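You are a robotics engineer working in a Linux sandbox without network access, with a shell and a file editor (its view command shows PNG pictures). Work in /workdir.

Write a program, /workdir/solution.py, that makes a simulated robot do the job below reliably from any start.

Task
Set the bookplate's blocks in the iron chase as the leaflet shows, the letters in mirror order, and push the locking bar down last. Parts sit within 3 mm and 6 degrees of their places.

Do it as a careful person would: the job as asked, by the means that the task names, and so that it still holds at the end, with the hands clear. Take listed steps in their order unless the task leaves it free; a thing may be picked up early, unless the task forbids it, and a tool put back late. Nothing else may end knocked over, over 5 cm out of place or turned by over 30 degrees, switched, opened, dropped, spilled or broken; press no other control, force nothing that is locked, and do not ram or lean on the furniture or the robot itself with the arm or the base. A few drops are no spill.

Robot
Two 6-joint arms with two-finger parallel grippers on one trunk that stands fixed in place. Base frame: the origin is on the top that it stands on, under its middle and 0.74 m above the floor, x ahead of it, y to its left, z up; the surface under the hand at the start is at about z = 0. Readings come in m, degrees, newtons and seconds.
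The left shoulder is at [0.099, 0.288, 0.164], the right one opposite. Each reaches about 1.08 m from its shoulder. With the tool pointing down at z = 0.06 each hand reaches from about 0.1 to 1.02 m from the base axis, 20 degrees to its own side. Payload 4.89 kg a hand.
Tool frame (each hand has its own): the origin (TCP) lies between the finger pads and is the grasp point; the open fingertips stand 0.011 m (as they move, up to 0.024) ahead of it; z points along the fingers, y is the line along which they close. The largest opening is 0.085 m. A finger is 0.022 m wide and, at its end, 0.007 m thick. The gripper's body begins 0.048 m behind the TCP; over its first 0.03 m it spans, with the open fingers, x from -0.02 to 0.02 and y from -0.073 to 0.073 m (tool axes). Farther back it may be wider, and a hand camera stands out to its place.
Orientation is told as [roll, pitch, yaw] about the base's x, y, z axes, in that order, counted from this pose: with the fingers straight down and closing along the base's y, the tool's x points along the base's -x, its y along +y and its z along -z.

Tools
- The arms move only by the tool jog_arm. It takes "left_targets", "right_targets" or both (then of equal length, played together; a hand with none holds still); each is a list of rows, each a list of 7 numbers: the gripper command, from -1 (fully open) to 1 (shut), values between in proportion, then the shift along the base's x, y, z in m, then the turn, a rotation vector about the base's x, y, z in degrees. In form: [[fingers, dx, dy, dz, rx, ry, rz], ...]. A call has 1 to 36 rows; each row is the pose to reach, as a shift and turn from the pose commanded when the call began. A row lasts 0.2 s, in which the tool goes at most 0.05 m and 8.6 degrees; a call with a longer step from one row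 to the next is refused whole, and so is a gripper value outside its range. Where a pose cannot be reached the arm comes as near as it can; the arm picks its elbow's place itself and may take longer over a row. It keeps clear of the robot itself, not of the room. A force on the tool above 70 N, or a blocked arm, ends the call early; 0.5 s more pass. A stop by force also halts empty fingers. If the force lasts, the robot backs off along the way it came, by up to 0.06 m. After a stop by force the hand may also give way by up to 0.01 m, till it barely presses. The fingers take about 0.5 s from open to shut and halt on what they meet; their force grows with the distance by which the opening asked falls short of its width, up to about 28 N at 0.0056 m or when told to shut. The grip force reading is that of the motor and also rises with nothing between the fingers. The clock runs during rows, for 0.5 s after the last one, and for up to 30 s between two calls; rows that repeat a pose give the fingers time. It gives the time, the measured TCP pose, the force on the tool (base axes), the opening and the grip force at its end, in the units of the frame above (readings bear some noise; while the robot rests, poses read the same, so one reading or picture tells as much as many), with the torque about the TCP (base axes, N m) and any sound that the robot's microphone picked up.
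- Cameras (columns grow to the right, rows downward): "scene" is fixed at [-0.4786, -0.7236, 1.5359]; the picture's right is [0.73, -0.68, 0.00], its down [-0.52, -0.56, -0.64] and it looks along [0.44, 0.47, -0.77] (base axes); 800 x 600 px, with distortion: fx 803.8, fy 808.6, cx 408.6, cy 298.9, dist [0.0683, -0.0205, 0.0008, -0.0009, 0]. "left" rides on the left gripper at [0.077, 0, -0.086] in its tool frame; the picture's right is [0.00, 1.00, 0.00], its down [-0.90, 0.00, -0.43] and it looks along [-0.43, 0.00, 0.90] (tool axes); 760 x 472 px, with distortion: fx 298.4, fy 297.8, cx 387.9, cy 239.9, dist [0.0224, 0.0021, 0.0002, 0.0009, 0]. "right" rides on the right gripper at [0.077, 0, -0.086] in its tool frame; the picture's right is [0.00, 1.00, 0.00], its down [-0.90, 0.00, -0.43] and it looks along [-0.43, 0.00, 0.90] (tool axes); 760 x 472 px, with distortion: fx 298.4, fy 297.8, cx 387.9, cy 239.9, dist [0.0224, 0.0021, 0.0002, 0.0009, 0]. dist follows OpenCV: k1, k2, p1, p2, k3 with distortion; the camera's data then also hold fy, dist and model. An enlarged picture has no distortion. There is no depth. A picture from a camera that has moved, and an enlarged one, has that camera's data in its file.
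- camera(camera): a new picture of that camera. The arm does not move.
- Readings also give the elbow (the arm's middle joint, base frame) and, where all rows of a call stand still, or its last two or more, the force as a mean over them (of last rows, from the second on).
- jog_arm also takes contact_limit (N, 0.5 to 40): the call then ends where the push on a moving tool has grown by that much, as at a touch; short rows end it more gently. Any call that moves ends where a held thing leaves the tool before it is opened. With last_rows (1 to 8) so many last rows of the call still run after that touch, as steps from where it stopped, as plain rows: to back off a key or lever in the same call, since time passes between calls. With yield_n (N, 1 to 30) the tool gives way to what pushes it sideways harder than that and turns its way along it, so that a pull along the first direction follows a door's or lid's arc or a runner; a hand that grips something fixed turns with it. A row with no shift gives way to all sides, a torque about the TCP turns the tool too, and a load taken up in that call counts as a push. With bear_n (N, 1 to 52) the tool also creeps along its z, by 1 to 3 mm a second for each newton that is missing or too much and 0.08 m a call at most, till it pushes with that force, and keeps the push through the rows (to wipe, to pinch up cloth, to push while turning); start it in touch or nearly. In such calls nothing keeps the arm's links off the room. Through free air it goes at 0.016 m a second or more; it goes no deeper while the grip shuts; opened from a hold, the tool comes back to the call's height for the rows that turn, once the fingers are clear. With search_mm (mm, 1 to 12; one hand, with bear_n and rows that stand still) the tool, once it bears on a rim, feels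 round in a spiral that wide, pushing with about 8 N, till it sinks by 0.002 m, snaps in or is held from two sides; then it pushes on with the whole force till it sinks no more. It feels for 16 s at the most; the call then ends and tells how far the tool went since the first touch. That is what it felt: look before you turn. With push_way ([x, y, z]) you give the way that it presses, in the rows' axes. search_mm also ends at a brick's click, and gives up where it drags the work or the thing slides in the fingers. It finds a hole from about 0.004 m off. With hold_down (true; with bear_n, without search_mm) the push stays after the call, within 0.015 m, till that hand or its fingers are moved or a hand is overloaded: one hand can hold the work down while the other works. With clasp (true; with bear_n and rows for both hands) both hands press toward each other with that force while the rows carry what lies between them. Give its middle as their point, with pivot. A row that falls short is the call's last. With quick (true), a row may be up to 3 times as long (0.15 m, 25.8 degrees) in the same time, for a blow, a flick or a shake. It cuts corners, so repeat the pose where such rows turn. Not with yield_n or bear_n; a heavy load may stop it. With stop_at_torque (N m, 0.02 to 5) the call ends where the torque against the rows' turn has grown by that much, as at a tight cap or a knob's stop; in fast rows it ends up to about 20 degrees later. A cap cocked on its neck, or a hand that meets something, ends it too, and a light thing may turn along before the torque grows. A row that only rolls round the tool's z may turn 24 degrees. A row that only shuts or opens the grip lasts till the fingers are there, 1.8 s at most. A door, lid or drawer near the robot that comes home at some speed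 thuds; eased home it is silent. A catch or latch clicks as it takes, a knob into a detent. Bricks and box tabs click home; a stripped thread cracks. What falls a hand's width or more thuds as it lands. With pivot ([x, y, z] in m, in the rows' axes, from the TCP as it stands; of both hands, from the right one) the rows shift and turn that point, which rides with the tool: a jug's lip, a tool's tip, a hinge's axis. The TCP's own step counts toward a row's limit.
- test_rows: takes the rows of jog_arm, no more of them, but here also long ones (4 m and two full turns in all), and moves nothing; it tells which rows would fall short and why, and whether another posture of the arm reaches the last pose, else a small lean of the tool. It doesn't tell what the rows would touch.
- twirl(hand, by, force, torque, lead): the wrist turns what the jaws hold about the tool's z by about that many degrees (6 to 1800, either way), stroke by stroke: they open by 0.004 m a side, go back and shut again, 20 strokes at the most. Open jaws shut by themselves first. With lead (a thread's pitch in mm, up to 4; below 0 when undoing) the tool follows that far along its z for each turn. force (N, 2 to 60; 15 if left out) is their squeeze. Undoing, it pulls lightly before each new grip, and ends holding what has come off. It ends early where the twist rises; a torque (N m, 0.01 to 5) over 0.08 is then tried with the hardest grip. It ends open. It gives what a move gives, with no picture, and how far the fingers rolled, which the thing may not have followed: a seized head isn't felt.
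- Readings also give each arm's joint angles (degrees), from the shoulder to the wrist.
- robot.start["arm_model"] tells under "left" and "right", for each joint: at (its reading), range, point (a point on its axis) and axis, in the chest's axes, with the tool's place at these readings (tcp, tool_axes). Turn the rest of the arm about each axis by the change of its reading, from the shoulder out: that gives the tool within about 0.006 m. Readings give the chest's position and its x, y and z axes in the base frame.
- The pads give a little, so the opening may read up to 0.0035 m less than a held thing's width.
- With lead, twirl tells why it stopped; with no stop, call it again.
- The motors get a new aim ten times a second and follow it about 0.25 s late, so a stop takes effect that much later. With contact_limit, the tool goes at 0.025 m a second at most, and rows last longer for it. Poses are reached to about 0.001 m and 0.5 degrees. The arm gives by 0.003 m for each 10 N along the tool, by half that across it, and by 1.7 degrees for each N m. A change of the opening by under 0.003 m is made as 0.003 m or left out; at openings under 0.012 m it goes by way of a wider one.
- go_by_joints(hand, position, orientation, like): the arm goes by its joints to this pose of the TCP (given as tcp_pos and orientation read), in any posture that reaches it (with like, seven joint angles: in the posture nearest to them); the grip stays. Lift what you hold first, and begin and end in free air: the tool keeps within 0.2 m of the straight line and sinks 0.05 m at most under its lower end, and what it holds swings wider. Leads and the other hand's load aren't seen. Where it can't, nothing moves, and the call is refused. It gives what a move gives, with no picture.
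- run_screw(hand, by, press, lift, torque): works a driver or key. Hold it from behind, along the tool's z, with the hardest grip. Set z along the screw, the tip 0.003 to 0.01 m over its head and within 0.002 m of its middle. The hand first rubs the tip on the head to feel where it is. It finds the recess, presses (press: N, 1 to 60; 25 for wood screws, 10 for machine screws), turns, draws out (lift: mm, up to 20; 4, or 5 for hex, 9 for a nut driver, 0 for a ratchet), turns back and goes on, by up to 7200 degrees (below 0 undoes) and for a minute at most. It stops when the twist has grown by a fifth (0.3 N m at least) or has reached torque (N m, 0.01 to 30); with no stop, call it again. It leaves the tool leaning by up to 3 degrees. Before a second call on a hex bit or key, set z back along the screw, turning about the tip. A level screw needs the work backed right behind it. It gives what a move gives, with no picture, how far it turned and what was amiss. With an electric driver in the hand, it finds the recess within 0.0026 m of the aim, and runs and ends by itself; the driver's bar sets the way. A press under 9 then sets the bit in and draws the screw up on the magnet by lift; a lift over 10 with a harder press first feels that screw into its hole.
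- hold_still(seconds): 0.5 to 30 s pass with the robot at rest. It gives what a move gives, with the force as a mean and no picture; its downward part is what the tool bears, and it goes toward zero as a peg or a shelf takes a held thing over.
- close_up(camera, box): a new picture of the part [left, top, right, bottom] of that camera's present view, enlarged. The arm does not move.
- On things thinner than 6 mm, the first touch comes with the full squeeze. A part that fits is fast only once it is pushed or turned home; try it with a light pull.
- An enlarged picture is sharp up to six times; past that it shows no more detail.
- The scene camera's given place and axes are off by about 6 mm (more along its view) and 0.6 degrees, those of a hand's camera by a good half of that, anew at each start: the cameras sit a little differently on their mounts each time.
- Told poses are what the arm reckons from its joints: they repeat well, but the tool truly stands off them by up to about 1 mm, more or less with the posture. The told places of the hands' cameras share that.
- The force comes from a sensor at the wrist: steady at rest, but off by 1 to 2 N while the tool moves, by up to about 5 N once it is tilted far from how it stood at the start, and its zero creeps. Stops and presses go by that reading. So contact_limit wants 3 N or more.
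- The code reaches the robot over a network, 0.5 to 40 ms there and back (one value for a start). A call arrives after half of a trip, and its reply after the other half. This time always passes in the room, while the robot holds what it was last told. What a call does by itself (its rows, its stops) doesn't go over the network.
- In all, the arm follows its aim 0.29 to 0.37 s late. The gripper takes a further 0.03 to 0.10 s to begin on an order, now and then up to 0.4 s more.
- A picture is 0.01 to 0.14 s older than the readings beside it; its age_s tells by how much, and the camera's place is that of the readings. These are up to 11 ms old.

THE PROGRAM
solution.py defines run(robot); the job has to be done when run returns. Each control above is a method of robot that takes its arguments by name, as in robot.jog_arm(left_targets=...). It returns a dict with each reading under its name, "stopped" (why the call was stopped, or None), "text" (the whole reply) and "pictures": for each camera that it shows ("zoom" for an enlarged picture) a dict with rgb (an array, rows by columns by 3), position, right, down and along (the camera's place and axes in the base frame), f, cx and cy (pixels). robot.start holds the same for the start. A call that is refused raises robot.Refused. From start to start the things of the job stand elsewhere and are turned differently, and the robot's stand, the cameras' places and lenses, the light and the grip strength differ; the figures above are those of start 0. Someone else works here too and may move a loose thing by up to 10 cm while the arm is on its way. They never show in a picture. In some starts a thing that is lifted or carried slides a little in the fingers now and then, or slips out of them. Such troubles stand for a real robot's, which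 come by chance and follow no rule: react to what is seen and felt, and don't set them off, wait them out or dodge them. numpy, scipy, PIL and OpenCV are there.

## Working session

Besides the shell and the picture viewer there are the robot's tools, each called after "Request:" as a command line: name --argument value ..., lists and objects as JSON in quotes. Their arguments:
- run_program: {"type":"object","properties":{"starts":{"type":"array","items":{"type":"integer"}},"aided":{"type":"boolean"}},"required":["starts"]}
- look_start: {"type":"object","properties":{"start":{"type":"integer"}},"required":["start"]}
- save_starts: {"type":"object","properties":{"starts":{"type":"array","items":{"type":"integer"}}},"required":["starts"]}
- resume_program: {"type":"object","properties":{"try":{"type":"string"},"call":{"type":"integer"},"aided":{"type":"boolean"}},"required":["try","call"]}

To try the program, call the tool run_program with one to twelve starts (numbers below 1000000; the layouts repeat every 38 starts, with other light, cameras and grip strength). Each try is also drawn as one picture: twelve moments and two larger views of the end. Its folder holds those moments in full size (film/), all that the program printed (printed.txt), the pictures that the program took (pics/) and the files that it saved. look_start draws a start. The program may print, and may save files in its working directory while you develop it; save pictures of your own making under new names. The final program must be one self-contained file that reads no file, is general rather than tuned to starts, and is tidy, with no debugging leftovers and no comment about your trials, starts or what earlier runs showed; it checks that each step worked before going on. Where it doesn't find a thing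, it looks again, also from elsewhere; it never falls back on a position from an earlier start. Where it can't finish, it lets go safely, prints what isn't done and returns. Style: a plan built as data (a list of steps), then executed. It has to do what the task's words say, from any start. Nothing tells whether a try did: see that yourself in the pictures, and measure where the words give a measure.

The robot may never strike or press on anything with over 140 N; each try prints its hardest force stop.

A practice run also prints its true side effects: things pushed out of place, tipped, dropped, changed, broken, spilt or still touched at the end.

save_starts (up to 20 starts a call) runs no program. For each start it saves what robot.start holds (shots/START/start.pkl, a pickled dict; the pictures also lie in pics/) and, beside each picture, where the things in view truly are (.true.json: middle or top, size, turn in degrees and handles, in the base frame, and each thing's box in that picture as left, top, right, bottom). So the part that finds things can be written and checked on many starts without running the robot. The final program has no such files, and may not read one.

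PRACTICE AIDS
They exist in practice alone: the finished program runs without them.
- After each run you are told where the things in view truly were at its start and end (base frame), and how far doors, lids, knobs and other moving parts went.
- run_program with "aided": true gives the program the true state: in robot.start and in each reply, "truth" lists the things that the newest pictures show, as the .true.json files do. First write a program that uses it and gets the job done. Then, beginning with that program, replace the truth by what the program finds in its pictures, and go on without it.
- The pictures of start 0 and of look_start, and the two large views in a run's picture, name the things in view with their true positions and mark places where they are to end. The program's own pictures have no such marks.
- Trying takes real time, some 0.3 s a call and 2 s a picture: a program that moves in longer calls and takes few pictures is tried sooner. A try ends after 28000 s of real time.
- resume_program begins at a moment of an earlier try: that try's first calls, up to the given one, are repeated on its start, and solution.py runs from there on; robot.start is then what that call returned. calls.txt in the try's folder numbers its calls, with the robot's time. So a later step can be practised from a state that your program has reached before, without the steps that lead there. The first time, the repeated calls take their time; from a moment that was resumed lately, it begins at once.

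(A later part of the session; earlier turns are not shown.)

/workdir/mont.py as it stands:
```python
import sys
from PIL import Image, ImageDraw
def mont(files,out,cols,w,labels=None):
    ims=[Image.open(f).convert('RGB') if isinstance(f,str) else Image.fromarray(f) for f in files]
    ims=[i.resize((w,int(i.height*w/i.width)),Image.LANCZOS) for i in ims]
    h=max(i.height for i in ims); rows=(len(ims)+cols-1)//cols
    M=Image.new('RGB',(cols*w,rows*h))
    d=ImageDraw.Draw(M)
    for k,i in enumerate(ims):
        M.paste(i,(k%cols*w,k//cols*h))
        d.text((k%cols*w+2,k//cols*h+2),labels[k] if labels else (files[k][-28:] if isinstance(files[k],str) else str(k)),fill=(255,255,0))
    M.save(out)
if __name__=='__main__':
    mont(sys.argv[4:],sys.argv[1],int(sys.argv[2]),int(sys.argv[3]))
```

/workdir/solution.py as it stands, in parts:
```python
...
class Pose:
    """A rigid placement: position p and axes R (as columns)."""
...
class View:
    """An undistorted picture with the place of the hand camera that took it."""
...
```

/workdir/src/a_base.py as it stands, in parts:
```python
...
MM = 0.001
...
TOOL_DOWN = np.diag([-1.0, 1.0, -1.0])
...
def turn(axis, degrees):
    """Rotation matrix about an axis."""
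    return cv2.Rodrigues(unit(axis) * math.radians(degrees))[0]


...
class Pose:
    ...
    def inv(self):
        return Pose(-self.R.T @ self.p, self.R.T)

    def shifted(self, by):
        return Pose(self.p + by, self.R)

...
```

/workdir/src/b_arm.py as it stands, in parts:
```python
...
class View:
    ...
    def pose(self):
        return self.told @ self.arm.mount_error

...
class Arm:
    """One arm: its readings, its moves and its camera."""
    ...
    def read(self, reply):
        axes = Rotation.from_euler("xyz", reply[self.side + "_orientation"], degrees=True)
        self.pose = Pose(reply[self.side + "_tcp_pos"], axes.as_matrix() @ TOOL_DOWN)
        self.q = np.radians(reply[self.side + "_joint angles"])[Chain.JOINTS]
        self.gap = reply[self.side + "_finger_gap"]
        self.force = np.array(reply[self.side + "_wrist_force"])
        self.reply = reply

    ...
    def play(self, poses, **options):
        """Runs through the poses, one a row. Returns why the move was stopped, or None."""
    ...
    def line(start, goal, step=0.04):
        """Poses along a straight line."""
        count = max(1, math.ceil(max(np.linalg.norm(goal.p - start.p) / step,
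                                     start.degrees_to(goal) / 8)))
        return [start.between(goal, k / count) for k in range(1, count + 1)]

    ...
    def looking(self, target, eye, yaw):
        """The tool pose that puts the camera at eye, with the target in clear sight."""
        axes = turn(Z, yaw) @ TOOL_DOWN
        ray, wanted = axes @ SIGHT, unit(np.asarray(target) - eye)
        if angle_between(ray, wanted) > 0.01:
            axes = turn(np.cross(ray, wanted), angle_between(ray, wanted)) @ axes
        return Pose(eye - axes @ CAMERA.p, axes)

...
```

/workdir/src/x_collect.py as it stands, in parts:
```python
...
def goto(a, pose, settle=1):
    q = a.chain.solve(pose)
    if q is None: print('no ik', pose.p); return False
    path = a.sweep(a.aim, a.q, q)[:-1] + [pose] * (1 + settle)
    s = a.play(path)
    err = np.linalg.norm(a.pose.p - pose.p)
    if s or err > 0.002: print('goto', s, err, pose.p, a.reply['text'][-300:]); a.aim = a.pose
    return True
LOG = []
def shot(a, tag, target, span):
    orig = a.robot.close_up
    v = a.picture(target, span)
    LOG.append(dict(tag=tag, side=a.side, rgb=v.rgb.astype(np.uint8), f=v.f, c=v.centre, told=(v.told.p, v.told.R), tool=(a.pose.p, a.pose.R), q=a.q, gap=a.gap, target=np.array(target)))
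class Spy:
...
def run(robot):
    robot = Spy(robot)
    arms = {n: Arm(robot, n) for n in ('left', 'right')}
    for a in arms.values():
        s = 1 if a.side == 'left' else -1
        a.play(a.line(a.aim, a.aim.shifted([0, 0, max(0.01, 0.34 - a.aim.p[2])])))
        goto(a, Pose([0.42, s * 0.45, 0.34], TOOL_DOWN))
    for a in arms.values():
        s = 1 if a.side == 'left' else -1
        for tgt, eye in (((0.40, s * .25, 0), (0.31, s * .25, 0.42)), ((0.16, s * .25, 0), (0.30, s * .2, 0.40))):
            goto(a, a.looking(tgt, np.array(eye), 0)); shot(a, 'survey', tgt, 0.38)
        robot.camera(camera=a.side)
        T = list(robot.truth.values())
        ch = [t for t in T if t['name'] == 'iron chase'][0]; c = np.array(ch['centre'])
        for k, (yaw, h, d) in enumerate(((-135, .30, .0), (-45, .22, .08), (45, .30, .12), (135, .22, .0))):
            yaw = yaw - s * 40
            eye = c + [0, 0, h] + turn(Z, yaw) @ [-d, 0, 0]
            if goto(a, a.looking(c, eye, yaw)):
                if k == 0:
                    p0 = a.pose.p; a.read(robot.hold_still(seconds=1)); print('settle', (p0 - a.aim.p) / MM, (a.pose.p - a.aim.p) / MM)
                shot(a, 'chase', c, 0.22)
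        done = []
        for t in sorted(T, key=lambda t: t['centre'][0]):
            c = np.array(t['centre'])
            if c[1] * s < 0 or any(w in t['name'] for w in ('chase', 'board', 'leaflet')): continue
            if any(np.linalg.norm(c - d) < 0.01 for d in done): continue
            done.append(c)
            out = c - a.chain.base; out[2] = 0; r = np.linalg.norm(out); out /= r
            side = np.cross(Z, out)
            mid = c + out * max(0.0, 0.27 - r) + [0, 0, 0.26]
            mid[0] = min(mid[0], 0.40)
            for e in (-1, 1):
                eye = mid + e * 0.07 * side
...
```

```bash
cd /workdir; d=runs/009_start20; ls $d/pics/*zoom.png | wc -l; python3 mont.py tmp/m.png 5 384 $(ls $d/pics/*zoom.png | head -35)
```

```text
34
```

View /workdir/tmp/m.png

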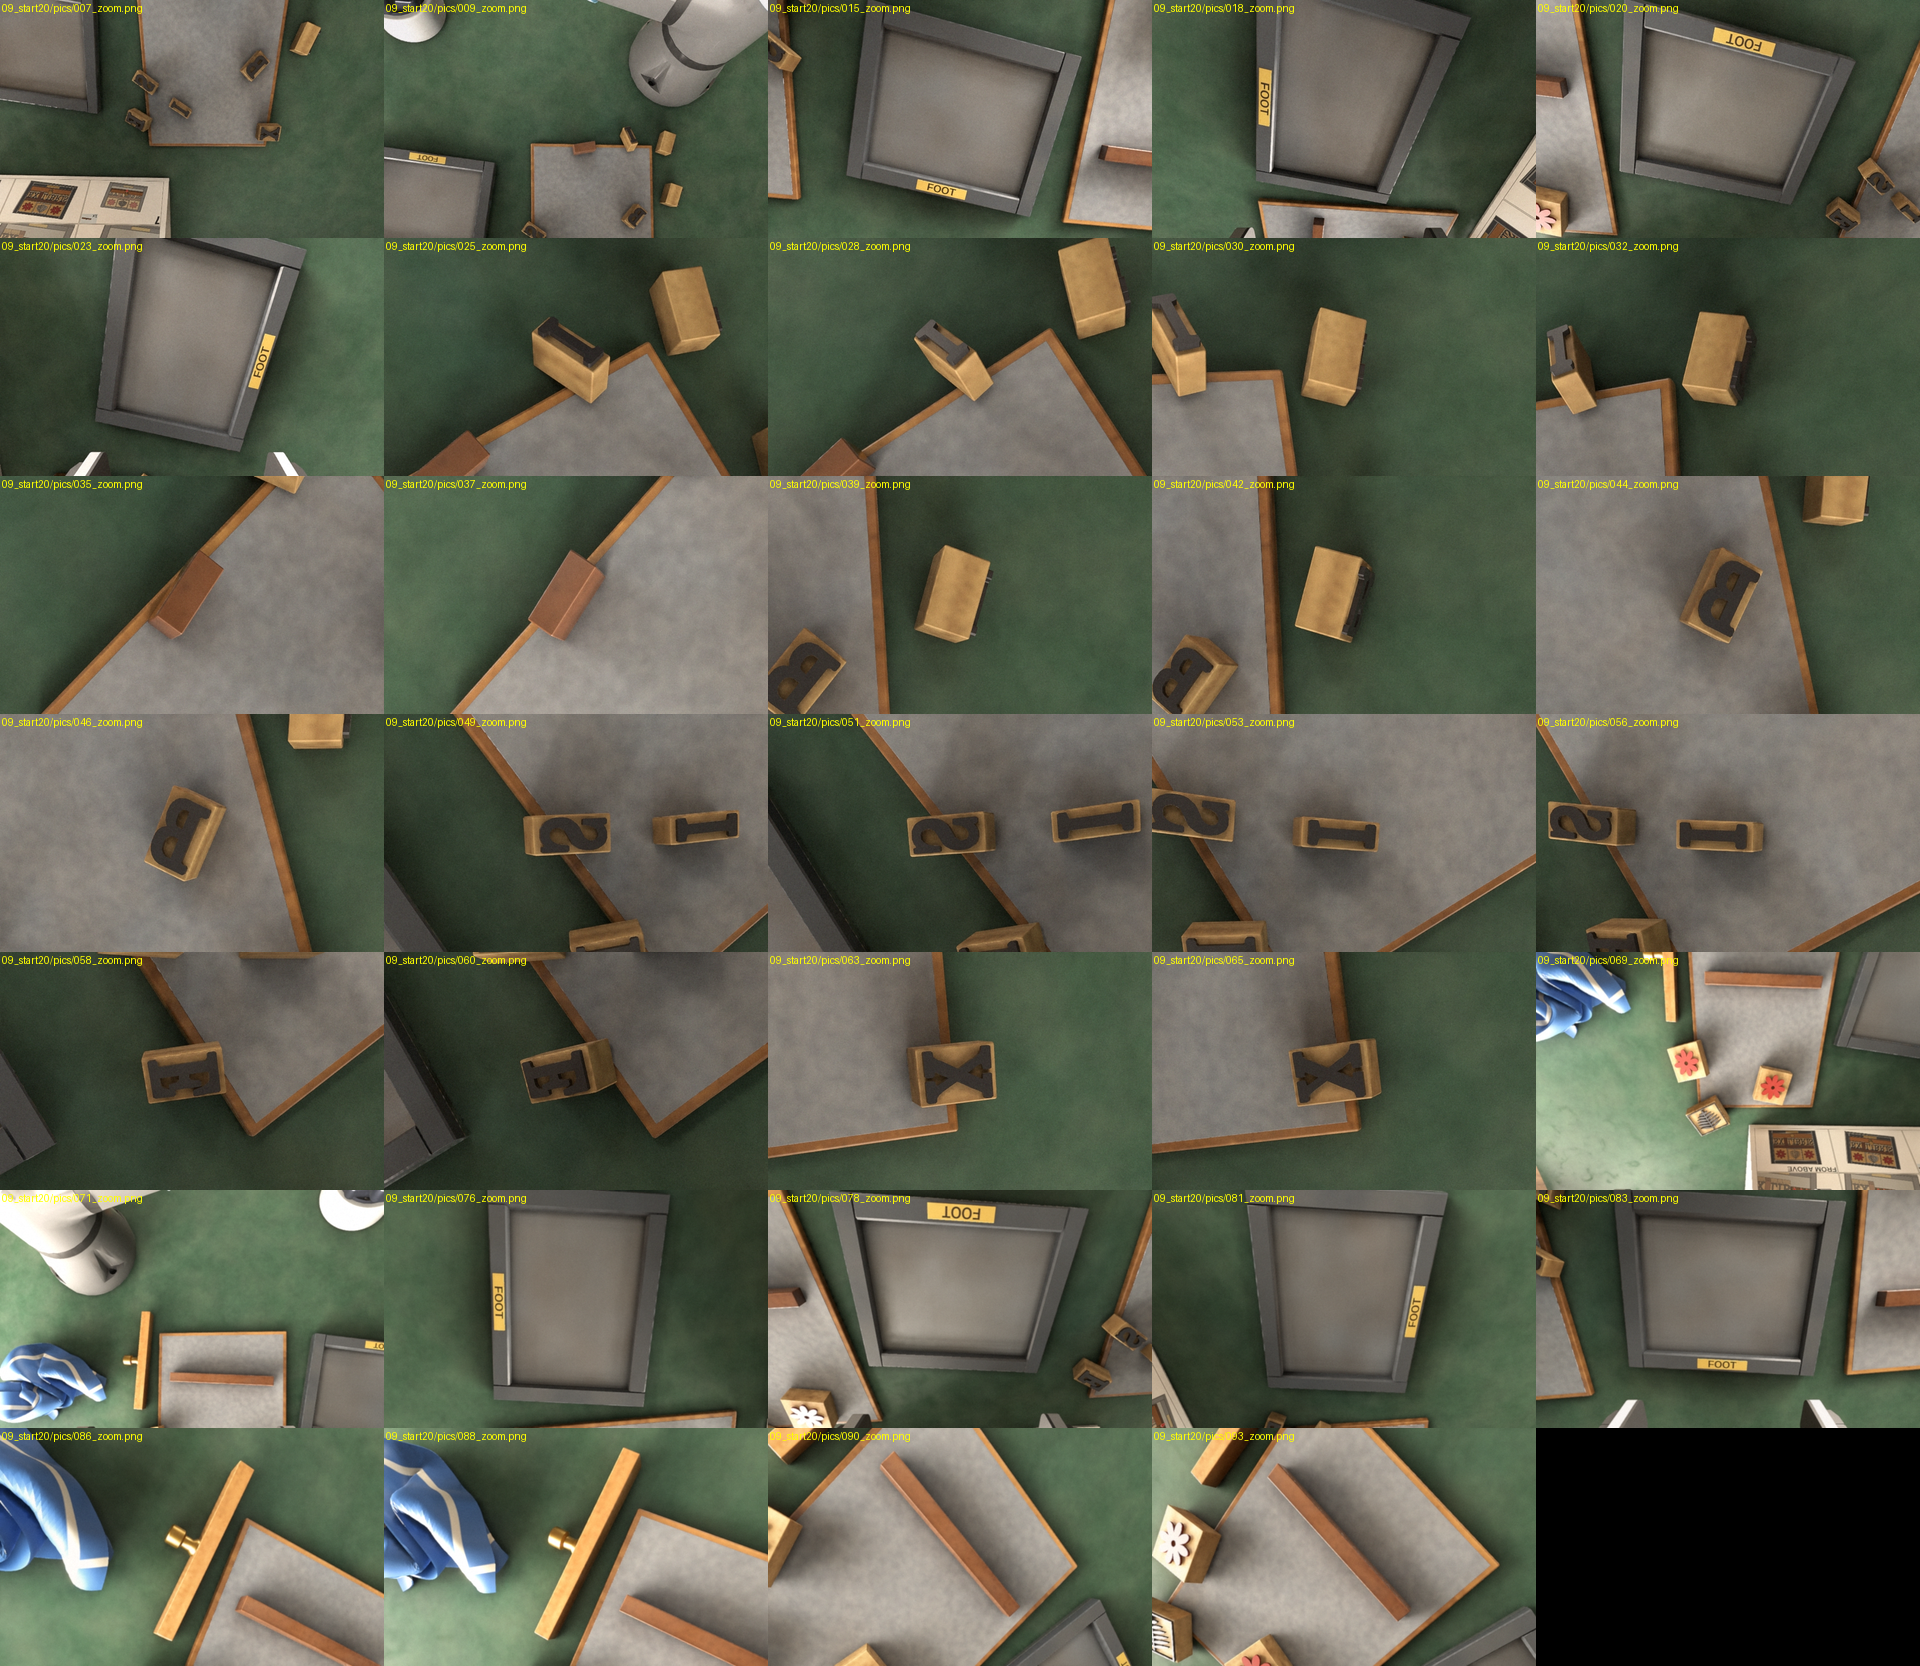

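```bash
cd /workdir; python3 - <<'E'
s=open('src/x_collect.py').read()
s=s.replace("('chase', 'board', 'leaflet')","('chase', 'board', 'leaflet', 'duster')")
s=s.replace("((0.40, s * .25, 0), (0.31, s * .25, 0.42)), ((0.16, s * .25, 0), (0.30, s * .2, 0.40))","((0.39, s * .25, 0), (0.33, s * .25, 0.42)), ((0.22, s * .22, 0), (0.30, s * .2, 0.40))")
s=s.replace("shot(a, 'chase', c, 0.22)","shot(a, 'chase', c, 0.25)")
s=s.replace("                if k == 0:\n                    p0 = a.pose.p; a.read(robot.hold_still(seconds=1)); print('settle', (p0 - a.aim.p) / MM, (a.pose.p - a.aim.p) / MM)\n","")
open('src/x_collect.py','w').write(s)
E
cat src/a_base.py src/b_arm.py src/x_collect.py > solution.py
```

```text
(no output)
```

Request:
run_program --starts '[3,6,10,14,23,34,37,33]' --aided true

```text
start 3: the program ran to its end; ended at 104 s after 89 calls; force stops 0; side effects: none; picture: runs/010_start3/film.png
truly, at the start (base frame, m): iron chase middle [0.359, 0.052, 0.009], turned -8.0 degrees; letter e block middle [0.343, 0.19, 0.02], turned -166.0 degrees; letter x block middle [0.455, 0.348, 0.017], turned 153.0 degrees; blank space block middle [0.26, 0.273, 0.018], turned 72.0 degrees; letter l block middle [0.2, 0.399, 0.012], turned -29.0 degrees; letter i block middle [0.288, 0.183, 0.02], turned -108.0 degrees; letter b block middle [0.422, 0.249, 0.02], turned -176.0 degrees; letter r block middle [0.256, 0.36, 0.02], turned -68.0 degrees; letter s block middle [0.396, 0.193, 0.02], turned 57.0 degrees; fern block middle [0.213, -0.092, 0.019], turned -105.0 degrees; flower block middle [0.339, -0.109, 0.02], turned 149.0 degrees; flower block middle [0.438, -0.275, 0.02], turned 79.0 degrees; spacing strip middle [0.273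, -0.196, 0.015], turned -94.0 degrees; locking bar middle [0.156, -0.237, 0.01], turned -98.0 degrees; bookplate leaflet middle [0.6, 0.087, 0.133], turned -87.0 degrees; type board middle [0.325, 0.28, 0.004], turned -90.0 degrees
truly, at the end (base frame, m): iron chase middle [0.359, 0.052, 0.009], turned -8.0 degrees; letter e block middle [0.343, 0.19, 0.02], turned -166.0 degrees; letter x block middle [0.455, 0.348, 0.017], turned 153.0 degrees; blank space block middle [0.26, 0.273, 0.018], turned 72.0 degrees; letter l block middle [0.2, 0.399, 0.012], turned -29.0 degrees; letter i block middle [0.288, 0.183, 0.02], turned -108.0 degrees; letter b block middle [0.422, 0.249, 0.02], turned -176.0 degrees; letter r block middle [0.256, 0.36, 0.02], turned -68.0 degrees; letter i block middle [0.14, 0.329, 0.012], turned -14.0 degrees; letter s block middle [0.396, 0.193, 0.02], turned 57.0 degrees; fern block middle [0.213, -0.092, 0.019], turned -105.0 degrees; flower block middle [0.339, -0.109, 0.02], turned 149.0 degrees; flower block middle [0.438, -0.275, 0.02], turned 79.0 degrees; spacing strip middle [0.273, -0.196, 0.015], turned -94.0 degrees; locking bar middle [0.156, -0.237, 0.01], turned -98.0 degrees; duster middle [0.297, -0.496, 0.023], its own corners [[0.353, -0.487, 0.001], [0.3, -0.584, 0.008], [0.256, -0.582, 0.001], [0.313, -0.388, 0.009]], 19% lying open

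start 6: the program ran to its end; ended at 102 s after 89 calls; force stops 0; side effects: none; picture: runs/010_start6/film.png
truly, at the start (base frame, m): iron chase middle [0.287, 0.023, 0.009], turned -99.0 degrees; letter e block middle [0.384, 0.295, 0.02], turned -172.0 degrees; letter x block middle [0.404, 0.377, 0.02], turned 57.0 degrees; blank space block middle [0.249, 0.181, 0.018], turned 42.0 degrees; letter l block middle [0.196, 0.36, 0.017], turned -137.0 degrees; letter i block middle [0.44, 0.186, 0.02], turned -13.0 degrees; letter b block middle [0.474, 0.246, 0.01], turned -157.0 degrees; letter r block middle [0.303, 0.172, 0.018], turned -143.0 degrees; letter i block middle [0.212, 0.277, 0.02], turned 121.0 degrees; letter s block middle [0.336, 0.34, 0.02], turned 128.0 degrees; fern block middle [0.353, -0.143, 0.02], turned 107.0 degrees; flower block middle [0.398, -0.266, 0.02], turned -103.0 degrees; flower block middle [0.477, -0.261, 0.018], turned -106.0 degrees; spacing strip middle [0.283, -0.202, 0.015], turned -93.0 degrees; locking bar middle [0.164, -0.272, 0.025], turned 44.0 degrees; bookplate leaflet middle [0.6, 0.014, 0.133], turned -91.0 degrees
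truly, at the end (base frame, m): iron chase middle [0.287, 0.023, 0.009], turned -99.0 degrees; letter e block middle [0.384, 0.295, 0.02], turned -172.0 degrees; letter x block middle [0.404, 0.377, 0.02], turned 57.0 degrees; blank space block middle [0.249, 0.181, 0.018], turned 42.0 degrees; letter l block middle [0.196, 0.36, 0.017], turned -137.0 degrees; letter i block middle [0.44, 0.186, 0.02], turned -13.0 degrees; letter b block middle [0.474, 0.246, 0.01], turned -157.0 degrees; letter r block middle [0.303, 0.172, 0.018], turned -143.0 degrees; letter i block middle [0.212, 0.277, 0.02], turned 121.0 degrees; letter s block middle [0.336, 0.34, 0.02], turned 128.0 degrees; fern block middle [0.353, -0.143, 0.02], turned 107.0 degrees; flower block middle [0.398, -0.266, 0.02], turned -103.0 degrees; flower block middle [0.477, -0.261, 0.018], turned -106.0 degrees; spacing strip middle [0.283, -0.202, 0.015], turned -93.0 degrees; locking bar middle [0.164, -0.272, 0.025], turned 44.0 degrees; duster middle [0.297, -0.496, 0.023], its own corners [[0.353, -0.487, 0.001], [0.3, -0.584, 0.008], [0.256, -0.582, 0.001], [0.313, -0.388, 0.009]], 19% lying open

start 10: the program ran to its end; ended at 101 s after 89 calls; force stops 0; side effects: none; picture: runs/010_start10/film.png
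truly, at the start (base frame, m): iron chase middle [0.266, 0.038, 0.009], turned -87.0 degrees; letter e block middle [0.433, 0.238, 0.02], turned 47.0 degrees; letter x block middle [0.432, 0.368, 0.02], turned 126.0 degrees; blank space block middle [0.165, 0.256, 0.01], turned -131.0 degrees; letter i block middle [0.456, 0.316, 0.016], turned -89.0 degrees; letter b block middle [0.383, 0.182, 0.02], turned -53.0 degrees; letter r block middle [0.312, 0.231, 0.02], turned -155.0 degrees; letter i block middle [0.152, 0.372, 0.012], turned 118.0 degrees; letter s block middle [0.298, 0.172, 0.017], turned 159.0 degrees; fern block middle [0.347, -0.25, 0.02], turned 57.0 degrees; flower block middle [0.364, -0.132, 0.02], turned 178.0 degrees; flower block middle [0.453, -0.168, 0.02], turned 155.0 degrees; spacing strip middle [0.28, -0.2, 0.015], turned -92.0 degrees; locking bar middle [0.178, -0.28, 0.026], turned 41.0 degrees; bookplate leaflet middle [0.606, 0.04, 0.133], turned -91.0 degrees; type board middle [0.325, 0.28, 0.004], turned -90.0 degrees
truly, at the end (base frame, m): iron chase middle [0.266, 0.038, 0.009], turned -87.0 degrees; letter e block middle [0.433, 0.238, 0.02], turned 47.0 degrees; letter x block middle [0.432, 0.368, 0.02], turned 126.0 degrees; blank space block middle [0.165, 0.256, 0.01], turned -131.0 degrees; letter l block middle [0.249, 0.318, 0.02], turned -107.0 degrees; letter i block middle [0.456, 0.316, 0.016], turned -89.0 degrees; letter b block middle [0.383, 0.182, 0.02], turned -53.0 degrees; letter r block middle [0.312, 0.231, 0.02], turned -155.0 degrees; letter i block middle [0.152, 0.372, 0.012], turned 118.0 degrees; letter s block middle [0.298, 0.172, 0.017], turned 159.0 degrees; fern block middle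 [0.347, -0.25, 0.02], turned 57.0 degrees; flower block middle [0.364, -0.132, 0.02], turned 178.0 degrees; flower block middle [0.453, -0.168, 0.02], turned 155.0 degrees; spacing strip middle [0.28, -0.2, 0.015], turned -92.0 degrees; locking bar middle [0.178, -0.28, 0.026], turned 41.0 degrees; duster middle [0.297, -0.496, 0.023], its own corners [[0.353, -0.487, 0.001], [0.3, -0.584, 0.008], [0.256, -0.582, 0.001], [0.313, -0.388, 0.009]], 19% lying open

start 14: the program ran to its end; ended at 107 s after 89 calls; force stops 0; side effects: none; picture: runs/010_start14/film.png
truly, at the start (base frame, m): iron chase middle [0.346, 0.024, 0.009], turned -12.0 degrees; letter e block middle [0.273, 0.32, 0.02], turned 51.0 degrees; letter x block middle [0.384, 0.363, 0.02], turned -77.0 degrees; blank space block middle [0.216, 0.263, 0.018], turned -19.0 degrees; letter l block middle [0.207, 0.393, 0.017], turned -160.0 degrees; letter i block middle [0.329, 0.176, 0.018], turned -159.0 degrees; letter b block middle [0.431, 0.193, 0.02], turned 33.0 degrees; letter r block middle [0.398, 0.306, 0.02], turned 84.0 degrees; letter i block middle [0.222, 0.33, 0.02], turned 71.0 degrees; letter s block middle [0.443, 0.363, 0.02], turned 24.0 degrees; fern block middle [0.404, -0.309, 0.018], turned -9.0 degrees; flower block middle [0.338, -0.122, 0.02], turned -69.0 degrees; flower block middle [0.424, -0.137, 0.02], turned 140.0 degrees; spacing strip middle [0.27, -0.207, 0.015], turned -90.0 degrees; locking bar middle [0.164, -0.275, 0.026], turned -5.0 degrees; bookplate leaflet middle [0.607, -0.042, 0.133], turned -92.0 degrees
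truly, at the end (base frame, m): iron chase middle [0.346, 0.024, 0.009], turned -12.0 degrees; letter e block middle [0.273, 0.32, 0.02], turned 51.0 degrees; letter x block middle [0.384, 0.363, 0.02], turned -77.0 degrees; blank space block middle [0.216, 0.263, 0.018], turned -19.0 degrees; letter l block middle [0.207, 0.393, 0.017], turned -160.0 degrees; letter i block middle [0.329, 0.176, 0.018], turned -159.0 degrees; letter b block middle [0.431, 0.193, 0.02], turned 33.0 degrees; letter r block middle [0.398, 0.306, 0.02], turned 84.0 degrees; letter i block middle [0.222, 0.33, 0.02], turned 71.0 degrees; letter s block middle [0.443, 0.363, 0.02], turned 24.0 degrees; fern block middle [0.404, -0.309, 0.018], turned -9.0 degrees; flower block middle [0.338, -0.122, 0.02], turned -69.0 degrees; flower block middle [0.424, -0.137, 0.02], turned 140.0 degrees; spacing strip middle [0.27, -0.207, 0.015], turned -90.0 degrees; locking bar middle [0.164, -0.275, 0.026], turned -5.0 degrees; duster middle [0.297, -0.496, 0.023], its own corners [[0.353, -0.487, 0.001], [0.3, -0.584, 0.008], [0.256, -0.582, 0.001], [0.313, -0.388, 0.009]], 19% lying open

start 23: the program ran to its end; ended at 105 s after 90 calls; force stops 0; side effects: none; picture: runs/010_start23/film.png
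truly, at the start (base frame, m): iron chase middle [0.254, -0.04, 0.009], turned 173.0 degrees; letter e block middle [0.325, 0.274, 0.02], turned 163.0 degrees; letter x block middle [0.386, 0.278, 0.02], turned 131.0 degrees; blank space block middle [0.201, 0.168, 0.018], turned -87.0 degrees; letter l block middle [0.161, 0.324, 0.02], turned -100.0 degrees; letter i block middle [0.233, 0.349, 0.006], turned -82.0 degrees; letter b block middle [0.224, 0.207, 0.02], turned 126.0 degrees; letter r block middle [0.345, 0.133, 0.02], turned -179.0 degrees; letter i block middle [0.076, 0.248, 0.012], turned 148.0 degrees; letter s block middle [0.215, 0.134, 0.02], turned -72.0 degrees; fern block middle [0.294, -0.257, 0.02], turned -87.0 degrees; flower block middle [0.38, -0.221, 0.02], turned 64.0 degrees; flower block middle [0.325, -0.356, 0.02], turned -45.0 degrees; spacing strip middle [0.227, -0.254, 0.015], turned -94.0 degrees; locking bar middle [0.115, -0.266, 0.025], turned 10.0 degrees; bookplate leaflet middle [0.561, 0.071, 0.133], turned -96.0 degrees
truly, at the end (base frame, m): iron chase middle [0.254, -0.04, 0.009], turned 173.0 degrees; letter e block middle [0.325, 0.274, 0.02], turned 163.0 degrees; letter x block middle [0.386, 0.278, 0.02], turned 131.0 degrees; blank space block middle [0.201, 0.168, 0.018], turned -87.0 degrees; letter l block middle [0.161, 0.324, 0.02], turned -100.0 degrees; letter i block middle [0.233, 0.349, 0.006], turned -82.0 degrees; letter b block middle [0.224, 0.207, 0.02], turned 126.0 degrees; letter r block middle [0.345, 0.133, 0.02], turned -179.0 degrees; letter i block middle [0.076, 0.248, 0.012], turned 148.0 degrees; letter s block middle [0.215, 0.134, 0.02], turned -72.0 degrees; fern block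 middle [0.294, -0.257, 0.02], turned -87.0 degrees; flower block middle [0.38, -0.221, 0.02], turned 64.0 degrees; flower block middle [0.325, -0.356, 0.02], turned -45.0 degrees; spacing strip middle [0.227, -0.254, 0.015], turned -94.0 degrees; locking bar middle [0.115, -0.266, 0.025], turned 10.0 degrees; duster middle [0.247, -0.546, 0.023], its own corners [[0.303, -0.537, 0.001], [0.25, -0.634, 0.008], [0.206, -0.632, 0.001], [0.263, -0.438, 0.009]], 19% lying open

start 34: the program ran to its end; ended at 101 s after 89 calls; force stops 0; side effects: none; picture: runs/010_start34/film.png
truly, at the start (base frame, m): iron chase middle [0.328, 0.052, 0.009], turned -82.0 degrees; letter e block middle [0.331, 0.276, 0.02], turned -87.0 degrees; letter x block middle [0.388, 0.208, 0.02], turned 160.0 degrees; blank space block middle [0.146, 0.232, 0.01], turned 172.0 degrees; letter l block middle [0.186, 0.375, 0.009], turned 50.0 degrees; letter i block middle [0.352, 0.347, 0.02], turned -109.0 degrees; letter b block middle [0.442, 0.305, 0.02], turned 140.0 degrees; letter r block middle [0.458, 0.244, 0.017], turned 74.0 degrees; letter i block middle [0.238, 0.307, 0.02], turned 105.0 degrees; letter s block middle [0.303, 0.2, 0.02], turned -175.0 degrees; fern block middle [0.355, -0.162, 0.02], turned -131.0 degrees; flower block middle [0.469, -0.227, 0.019], turned 141.0 degrees; flower block middle [0.392, -0.309, 0.018], turned 74.0 degrees; spacing strip middle [0.28, -0.2, 0.015], turned -92.0 degrees; locking bar middle [0.14, -0.26, 0.02], turned -94.0 degrees; bookplate leaflet middle [0.593, 0.047, 0.133], turned -91.0 degrees
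truly, at the end (base frame, m): iron chase middle [0.328, 0.052, 0.009], turned -82.0 degrees; letter e block middle [0.331, 0.276, 0.02], turned -87.0 degrees; letter x block middle [0.388, 0.208, 0.02], turned 160.0 degrees; blank space block middle [0.146, 0.232, 0.01], turned 172.0 degrees; letter l block middle [0.186, 0.375, 0.009], turned 50.0 degrees; letter i block middle [0.352, 0.347, 0.02], turned -109.0 degrees; letter b block middle [0.442, 0.305, 0.02], turned 140.0 degrees; letter r block middle [0.458, 0.244, 0.017], turned 74.0 degrees; letter i block middle [0.238, 0.307, 0.02], turned 105.0 degrees; letter s block middle [0.303, 0.2, 0.02], turned -175.0 degrees; fern block middle [0.355, -0.162, 0.02], turned -131.0 degrees; flower block middle [0.469, -0.227, 0.019], turned 141.0 degrees; flower block middle [0.392, -0.309, 0.018], turned 74.0 degrees; spacing strip middle [0.28, -0.2, 0.015], turned -92.0 degrees; locking bar middle [0.14, -0.26, 0.02], turned -94.0 degrees; duster middle [0.297, -0.496, 0.023], its own corners [[0.353, -0.487, 0.001], [0.3, -0.584, 0.008], [0.256, -0.582, 0.001], [0.313, -0.388, 0.009]], 19% lying open

start 37: the program ran to its end; ended at 108 s after 89 calls; force stops 0; side effects: none; picture: runs/010_start37/film.png
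truly, at the start (base frame, m): iron chase middle [0.375, 0.019, 0.009], turned 89.0 degrees; letter e block middle [0.354, 0.257, 0.02], turned 147.0 degrees; letter x block middle [0.419, 0.288, 0.02], turned -57.0 degrees; blank space block middle [0.248, 0.246, 0.018], turned 98.0 degrees; letter l block middle [0.212, 0.391, 0.017], turned 4.0 degrees; letter i block middle [0.345, 0.197, 0.02], turned -45.0 degrees; letter b block middle [0.424, 0.155, 0.01], turned 57.0 degrees; letter r block middle [0.27, 0.339, 0.02], turned 115.0 degrees; letter s block middle [0.276, 0.2, 0.02], turned -5.0 degrees; fern block middle [0.472, -0.307, 0.018], turned 112.0 degrees; flower block middle [0.449, -0.123, 0.02], turned 158.0 degrees; flower block middle [0.417, -0.22, 0.02], turned -171.0 degrees; spacing strip middle [0.28, -0.2, 0.015], turned -92.0 degrees; locking bar middle [0.18, -0.2, 0.026], turned 142.0 degrees; bookplate leaflet middle [0.611, 0.057, 0.133], turned -92.0 degrees; block board middle [0.335, -0.2, 0.004], turned -90.0 degrees
truly, at the end (base frame, m): iron chase middle [0.375, 0.019, 0.009], turned 89.0 degrees; letter e block middle [0.354, 0.257, 0.02], turned 147.0 degrees; letter x block middle [0.419, 0.288, 0.02], turned -57.0 degrees; blank space block middle [0.248, 0.246, 0.018], turned 98.0 degrees; letter l block middle [0.212, 0.391, 0.017], turned 4.0 degrees; letter i block middle [0.345, 0.197, 0.02], turned -45.0 degrees; letter b block middle [0.424, 0.155, 0.01], turned 57.0 degrees; letter r block middle [0.27, 0.339, 0.02], turned 115.0 degrees; letter i block middle [0.138, 0.294, 0.012], turned 167.0 degrees; letter s block middle [0.276, 0.2, 0.02], turned -5.0 degrees; fern block middle [0.472, -0.307, 0.018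], turned 112.0 degrees; flower block middle [0.449, -0.123, 0.02], turned 158.0 degrees; flower block middle [0.417, -0.22, 0.02], turned -171.0 degrees; spacing strip middle [0.28, -0.2, 0.015], turned -92.0 degrees; locking bar middle [0.18, -0.2, 0.026], turned 142.0 degrees; duster middle [0.297, -0.496, 0.023], its own corners [[0.353, -0.487, 0.001], [0.3, -0.584, 0.008], [0.256, -0.582, 0.001], [0.313, -0.388, 0.009]], 19% lying open

start 33: the program ran to its end; ended at 106 s after 89 calls; force stops 0; side effects: none; picture: runs/010_start33/film.png
truly, at the start (base frame, m): iron chase middle [0.279, -0.028, 0.009], turned -82.0 degrees; letter e block middle [0.302, 0.355, 0.01], turned -84.0 degrees; letter x block middle [0.429, 0.214, 0.02], turned -81.0 degrees; blank space block middle [0.131, 0.219, 0.01], turned 24.0 degrees; letter i block middle [0.462, 0.159, 0.006], turned 19.0 degrees; letter b block middle [0.359, 0.118, 0.017], turned 157.0 degrees; letter r block middle [0.372, 0.178, 0.02], turned -39.0 degrees; letter i block middle [0.181, 0.301, 0.012], turned -165.0 degrees; letter s block middle [0.255, 0.337, 0.018], turned 136.0 degrees; fern block middle [0.347, -0.25, 0.02], turned -85.0 degrees; flower block middle [0.421, -0.232, 0.02], turned -163.0 degrees; flower block middle [0.429, -0.344, 0.02], turned 105.0 degrees; spacing strip middle [0.278, -0.24, 0.015], turned -81.0 degrees; locking bar middle [0.162, -0.319, 0.025], turned 166.0 degrees; bookplate leaflet middle [0.613, -0.005, 0.133], turned -94.0 degrees; block board middle [0.335, -0.25, 0.004], turned -90.0 degrees
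truly, at the end (base frame, m): iron chase middle [0.279, -0.028, 0.009], turned -82.0 degrees; letter e block middle [0.302, 0.355, 0.01], turned -84.0 degrees; letter x block middle [0.429, 0.214, 0.02], turned -81.0 degrees; blank space block middle [0.131, 0.219, 0.01], turned 24.0 degrees; letter l block middle [0.124, 0.289, 0.012], turned 125.0 degrees; letter i block middle [0.462, 0.159, 0.006], turned 19.0 degrees; letter b block middle [0.359, 0.118, 0.017], turned 157.0 degrees; letter r block middle [0.372, 0.178, 0.02], turned -39.0 degrees; letter i block middle [0.181, 0.301, 0.012], turned -165.0 degrees; letter s block middle [0.255, 0.337, 0.018], turned 136.0 degrees; fern block middle [0.347, -0.25, 0.02], turned -85.0 degrees; flower block middle [0.421, -0.232, 0.02], turned -163.0 degrees; flower block middle [0.429, -0.344, 0.02], turned 105.0 degrees; spacing strip middle [0.278, -0.24, 0.015], turned -81.0 degrees; locking bar middle [0.162, -0.319, 0.025], turned 166.0 degrees; duster middle [0.297, -0.546, 0.023], its own corners [[0.353, -0.537, 0.001], [0.3, -0.634, 0.008], [0.256, -0.632, 0.001], [0.313, -0.438, 0.009]], 19% lying open
```

```bash
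cd /workdir; ls runs/*/data.pkl; du -sh runs; df -h . | tail -1; cat runs/01[0-9]*/printed.txt | cut -c1-300 | grep -v '^ *$' | head
```

```text
runs/010_start10/data.pkl
runs/010_start14/data.pkl
runs/010_start23/data.pkl
runs/010_start3/data.pkl
runs/010_start33/data.pkl
runs/010_start34/data.pkl
runs/010_start37/data.pkl
runs/010_start6/data.pkl
583M	runs
/dev/vda        252G  2.3G   79G   3% /
```

```bash
cd /workdir
cat > dev.py <<'E'
import pickle,glob,sys,numpy as np,cv2
from PIL import Image
from mont import mont
def load_src(*names):
    g={'__name__':'sol'}
    import types; m=types.ModuleType('sol'); sys.modules['sol']=m
    src=''.join(open(f'/workdir/src/{n}.py').read() for n in names)
    open('/workdir/tmp/_cat.py','w').write(src)
    exec(compile(src,'/workdir/tmp/_cat.py','exec'),m.__dict__); return m
class FA: pass
def dataset(S,path):
    d=pickle.load(open(path,'rb')); arms={}
    for n in('left','right'):
        a=FA(); a.side=n; a.mount_error=S.Pose(); arms[n]=a
    V=[]
    for e in d['log']:
        a=arms[e['side']]; a.pose=S.Pose(*e['tool']); a.gap=e['gap']
        R=e['told'][1]
        v=S.View(dict(rgb=e['rgb'],f=e['f'],cx=e['c'][0],cy=e['c'][1],position=e['told'][0],right=R[:,0],down=R[:,1],along=R[:,2]),a)
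        v.tag=e['tag']; v.target=e['target']; V.append(v)
    return V,d['truth'],arms
SETS=sorted(glob.glob('/workdir/runs/010_*/data.pkl'))
E
python3 - <<'E'
from dev import *
S=load_src('a_base','b_arm')
ims=[]
for p in SETS:
    V,T,A=dataset(S,p)
    c=[v for v in V if v.tag=='chase']
    ims+= [c[1].rgb.astype('uint8')]
    if p==SETS[0]: big=c[5].rgb
mont(ims,'tmp/m.png',3,560)
E
```

```text
(no output)
```

View /workdir/tmp/m.png

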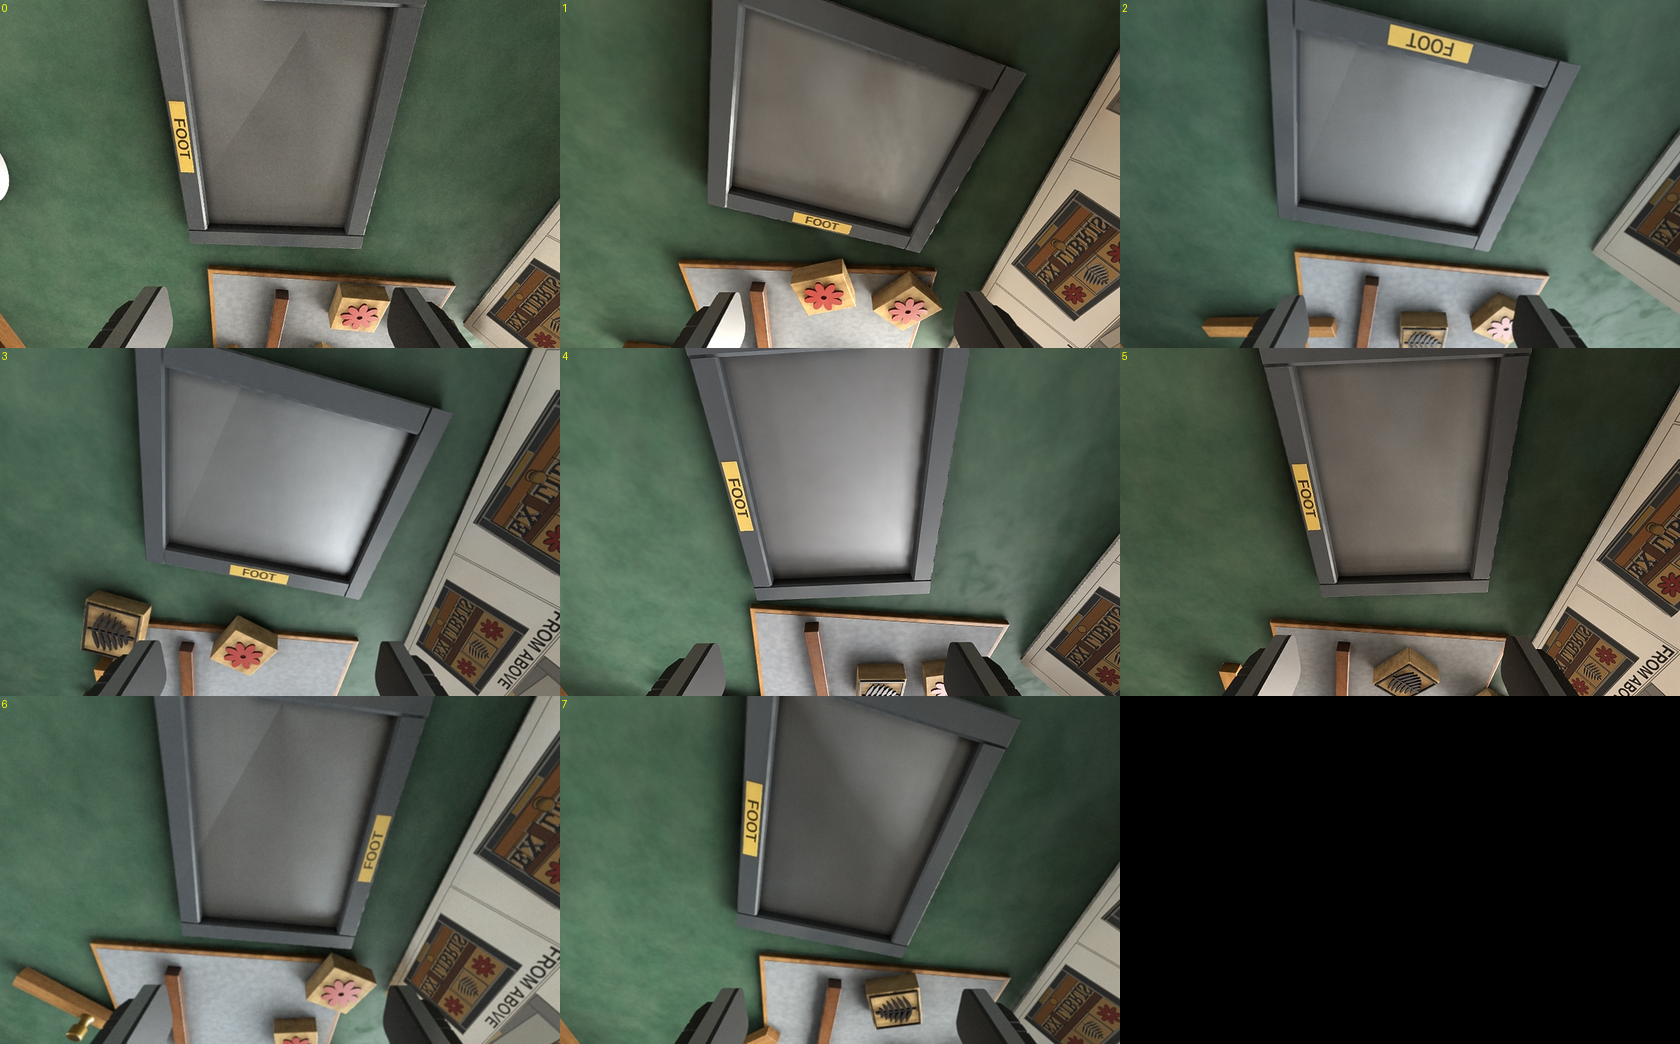

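```bash
cd /workdir; sed -n '1,/^def run/p' src/x_collect.py | head -n -1 > src/x_util.py; cat src/a_base.py src/b_arm.py src/x_util.py > solution.py; cat >> solution.py <<'E'
def touch(a, d, lim=3, step=0.002):
    s = a.play(a.line(a.aim, a.aim.shifted(d), step), contact_limit=lim)
    return s
def run(robot):
    robot = Spy(robot)
    a = Arm(robot, 'right'); l = Arm(robot, 'left')
    for b, s in ((a, -1), (l, 1)):
        b.play(b.line(b.aim, b.aim.shifted([0, 0, max(0.01, 0.34 - b.aim.p[2])])))
        goto(b, Pose([0.42, s * 0.45, 0.34], TOOL_DOWN))
    C = Pose([0.295, -0.055, 0], turn(Z, -99)); c = C.p + [0, 0, 0.01]
    for k, (yaw, h, d) in enumerate(((-95, .30, .0), (-5, .28, .06), (85, .30, .1), (175, .26, .0), (-50, .2, .0), (130, .2, .0))):
        eye = c + [0, 0, h] + turn(Z, yaw) @ [-d, 0, 0]
        if goto(a, a.looking(c, eye, yaw)): shot(a, 'chase', c, 0.25)
    for u, v in ((1, 1), (-1, -1)):
        t = C([u * 0.083, v * 0.065, 0.012])
        for e in ([0, 0, 0.16], [-u * 0.08, -v * 0.06, 0.14], [u * 0.07, v * 0.06, 0.15]):
            if goto(a, a.looking(t, t + C.R @ e, 0)): shot(a, 'corner', t, 0.03)
    t = C([0, -0.062, 0.012]); goto(a, a.looking(t, t + C.R @ [0, 0.1, 0.14], 180)); shot(a, 'corner', t, 0.05)
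    for g in (-1, -0.3, 0.1, 0.2, 0.6, 1):
        a.fingers = g
        goto(a, Pose([0.16, -0.1, 0.035], TOOL_DOWN), 3)
        s = touch(a, [0, 0, -0.03]); print('table g', g, 'gap', a.gap, s and s[:30], a.pose.p, a.force)
        a.read(robot.hold_still(seconds=0.5)); print('      ', a.pose.p, a.force)
    print(a.reply['text'][:100])
    def at(u, v, z, yaw=0): return Pose(C([u, v, z]), C.R @ turn(Z, yaw) @ TOOL_DOWN)
    goto(a, Pose([0.16, -0.1, 0.08], TOOL_DOWN))
    for nm, u, v in (('floor', 0, 0), ('wall', 0.087, 0), ('foot', 0.04, -0.068), ('head', 0.04, 0.068)):
        goto(a, at(u, v, 0.06)); goto(a, at(u, v, 0.048)); s = touch(a, [0, 0, -0.03]); print(nm, a.pose.p, a.force); a.play(a.line(a.aim, a.aim.shifted([0, 0, 0.03])))
    shot(a, 'fingers', a.pose([0, 0, 0.015]), 0.03)
    for du, dv in ((1, 0), (-1, 0), (0, 1), (0, -1)):
        yaw = 0 if du else 90
        u, v = du * 0.06, dv * 0.042
        goto(a, at(u, v, 0.06, yaw)); goto(a, at(u, v, 0.032, yaw))
        s = touch(a, C.R @ [du * 0.016, dv * 0.016, 0], 3, 0.001); print('side', du, dv, s and s[:60], C.inv()(a.pose.p), a.force)
        a.play(a.line(a.aim, at(u, v, 0.032, yaw)) + [at(u, v, 0.06, yaw)])
    goto(a, a.looking(c, c + [0, 0, 0.3], 0)); shot(a, 'after', c, 0.25)
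    pickle.dump(dict(log=LOG, truth=list(robot.truth.values())), open('data.pkl', 'wb'))
    print(' ' * 1500)
E
```

```text
(no output)
```

Request:
run_program --starts '[1]' --aided true

```text
start 1: the program ran to its end; ended at 141 s after 88 calls; force stops 0; side effects: none; picture: runs/011_start1/film.png
truly, at the start (base frame, m): iron chase middle [0.295, -0.055, 0.009], turned -99.0 degrees; letter e block middle [0.346, 0.226, 0.02], turned 101.0 degrees; letter x block middle [0.36, 0.275, 0.02], turned -179.0 degrees; blank space block middle [0.127, 0.102, 0.01], turned 155.0 degrees; letter l block middle [0.144, 0.271, 0.012], turned -153.0 degrees; letter i block middle [0.464, 0.194, 0.006], turned 16.0 degrees; letter b block middle [0.424, 0.153, 0.02], turned -130.0 degrees; letter r block middle [0.287, 0.088, 0.02], turned -165.0 degrees; letter i block middle [0.265, 0.299, 0.006], turned -171.0 degrees; letter s block middle [0.443, 0.301, 0.008], turned -117.0 degrees; fern block middle [0.347, -0.3, 0.02], turned -85.0 degrees; flower block middle [0.367, -0.216, 0.02], turned 166.0 degrees; flower block middle [0.393, -0.411, 0.018], turned -133.0 degrees; spacing strip middle [0.28, -0.3, 0.015], turned -92.0 degrees; locking bar middle [0.178, -0.295, 0.02], turned 90.0 degrees; bookplate leaflet middle [0.592, -0.108, 0.133], turned -88.0 degrees
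truly, at the end (base frame, m): iron chase middle [0.295, -0.055, 0.009], turned -99.0 degrees; letter e block middle [0.346, 0.226, 0.02], turned 101.0 degrees; letter x block middle [0.36, 0.275, 0.02], turned -179.0 degrees; blank space block middle [0.127, 0.102, 0.01], turned 155.0 degrees; letter l block middle [0.144, 0.271, 0.012], turned -153.0 degrees; letter i block middle [0.464, 0.194, 0.006], turned 16.0 degrees; letter b block middle [0.424, 0.153, 0.02], turned -130.0 degrees; letter r block middle [0.287, 0.088, 0.02], turned -165.0 degrees; letter i block middle [0.265, 0.299, 0.006], turned -171.0 degrees; letter s block middle [0.443, 0.301, 0.008], turned -117.0 degrees; fern block middle [0.347, -0.3, 0.02], turned -85.0 degrees; flower block middle [0.367, -0.216, 0.02], turned 166.0 degrees; flower block middle [0.393, -0.411, 0.018], turned -133.0 degrees; spacing strip middle [0.28, -0.3, 0.015], turned -92.0 degrees; locking bar middle [0.178, -0.295, 0.02], turned 90.0 degrees; bookplate leaflet middle [0.592, -0.108, 0.133], turned -88.0 degrees
 0.0241] [ 0.1 -0.1  0.8]
       [ 0.16   -0.1003  0.0241] [-0.2  0.3  0.3]
table g 1 gap 0.0 stopped in row 8 (right hand): [ 0.16   -0.0996  0.0236] [ 0.3 -0.2  1.5]
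       [ 0.16   -0.0996  0.0236] [ 0.3 -0.2  0.8]
time: 88.8
left_tcp_pos: [0.42, 0.4497, 0.3396]
left_orientation: [0.0, -0.1, 0.0]
left_wrist_force:
floor [ 0.2946 -0.0555  0.0297] [ 0.5 -0.1  1.2]
wall [ 0.2816 -0.1404  0.0408] [0.2 0.4 0.9]
foot [ 0.2222 -0.0833  0.0405] [0.3 0.7 0.8]
head [ 0.3556 -0.1061  0.0408] [0.  0.1 0.5]
side 1 0 stopped in row 12 (right hand): the force on the tool change [ 0.06871734 -0.00045585  0.032     ] [0.1 0.9 0.6]
side -1 0 stopped in row 11 (right hand): the force on the tool change [-0.06725635  0.00018102  0.032     ] [ 0.1 -0.6  0. ]
side 0 1 stopped in row 10 (right hand): the force on the tool change [-0.00034075  0.04945557  0.0318    ] [-0.8  0.2  0.3]
side 0 -1 stopped in row 11 (right hand): the force on the tool change [-0.00015309 -0.04953379  0.032     ] [0.8 0.2 0.4]
```

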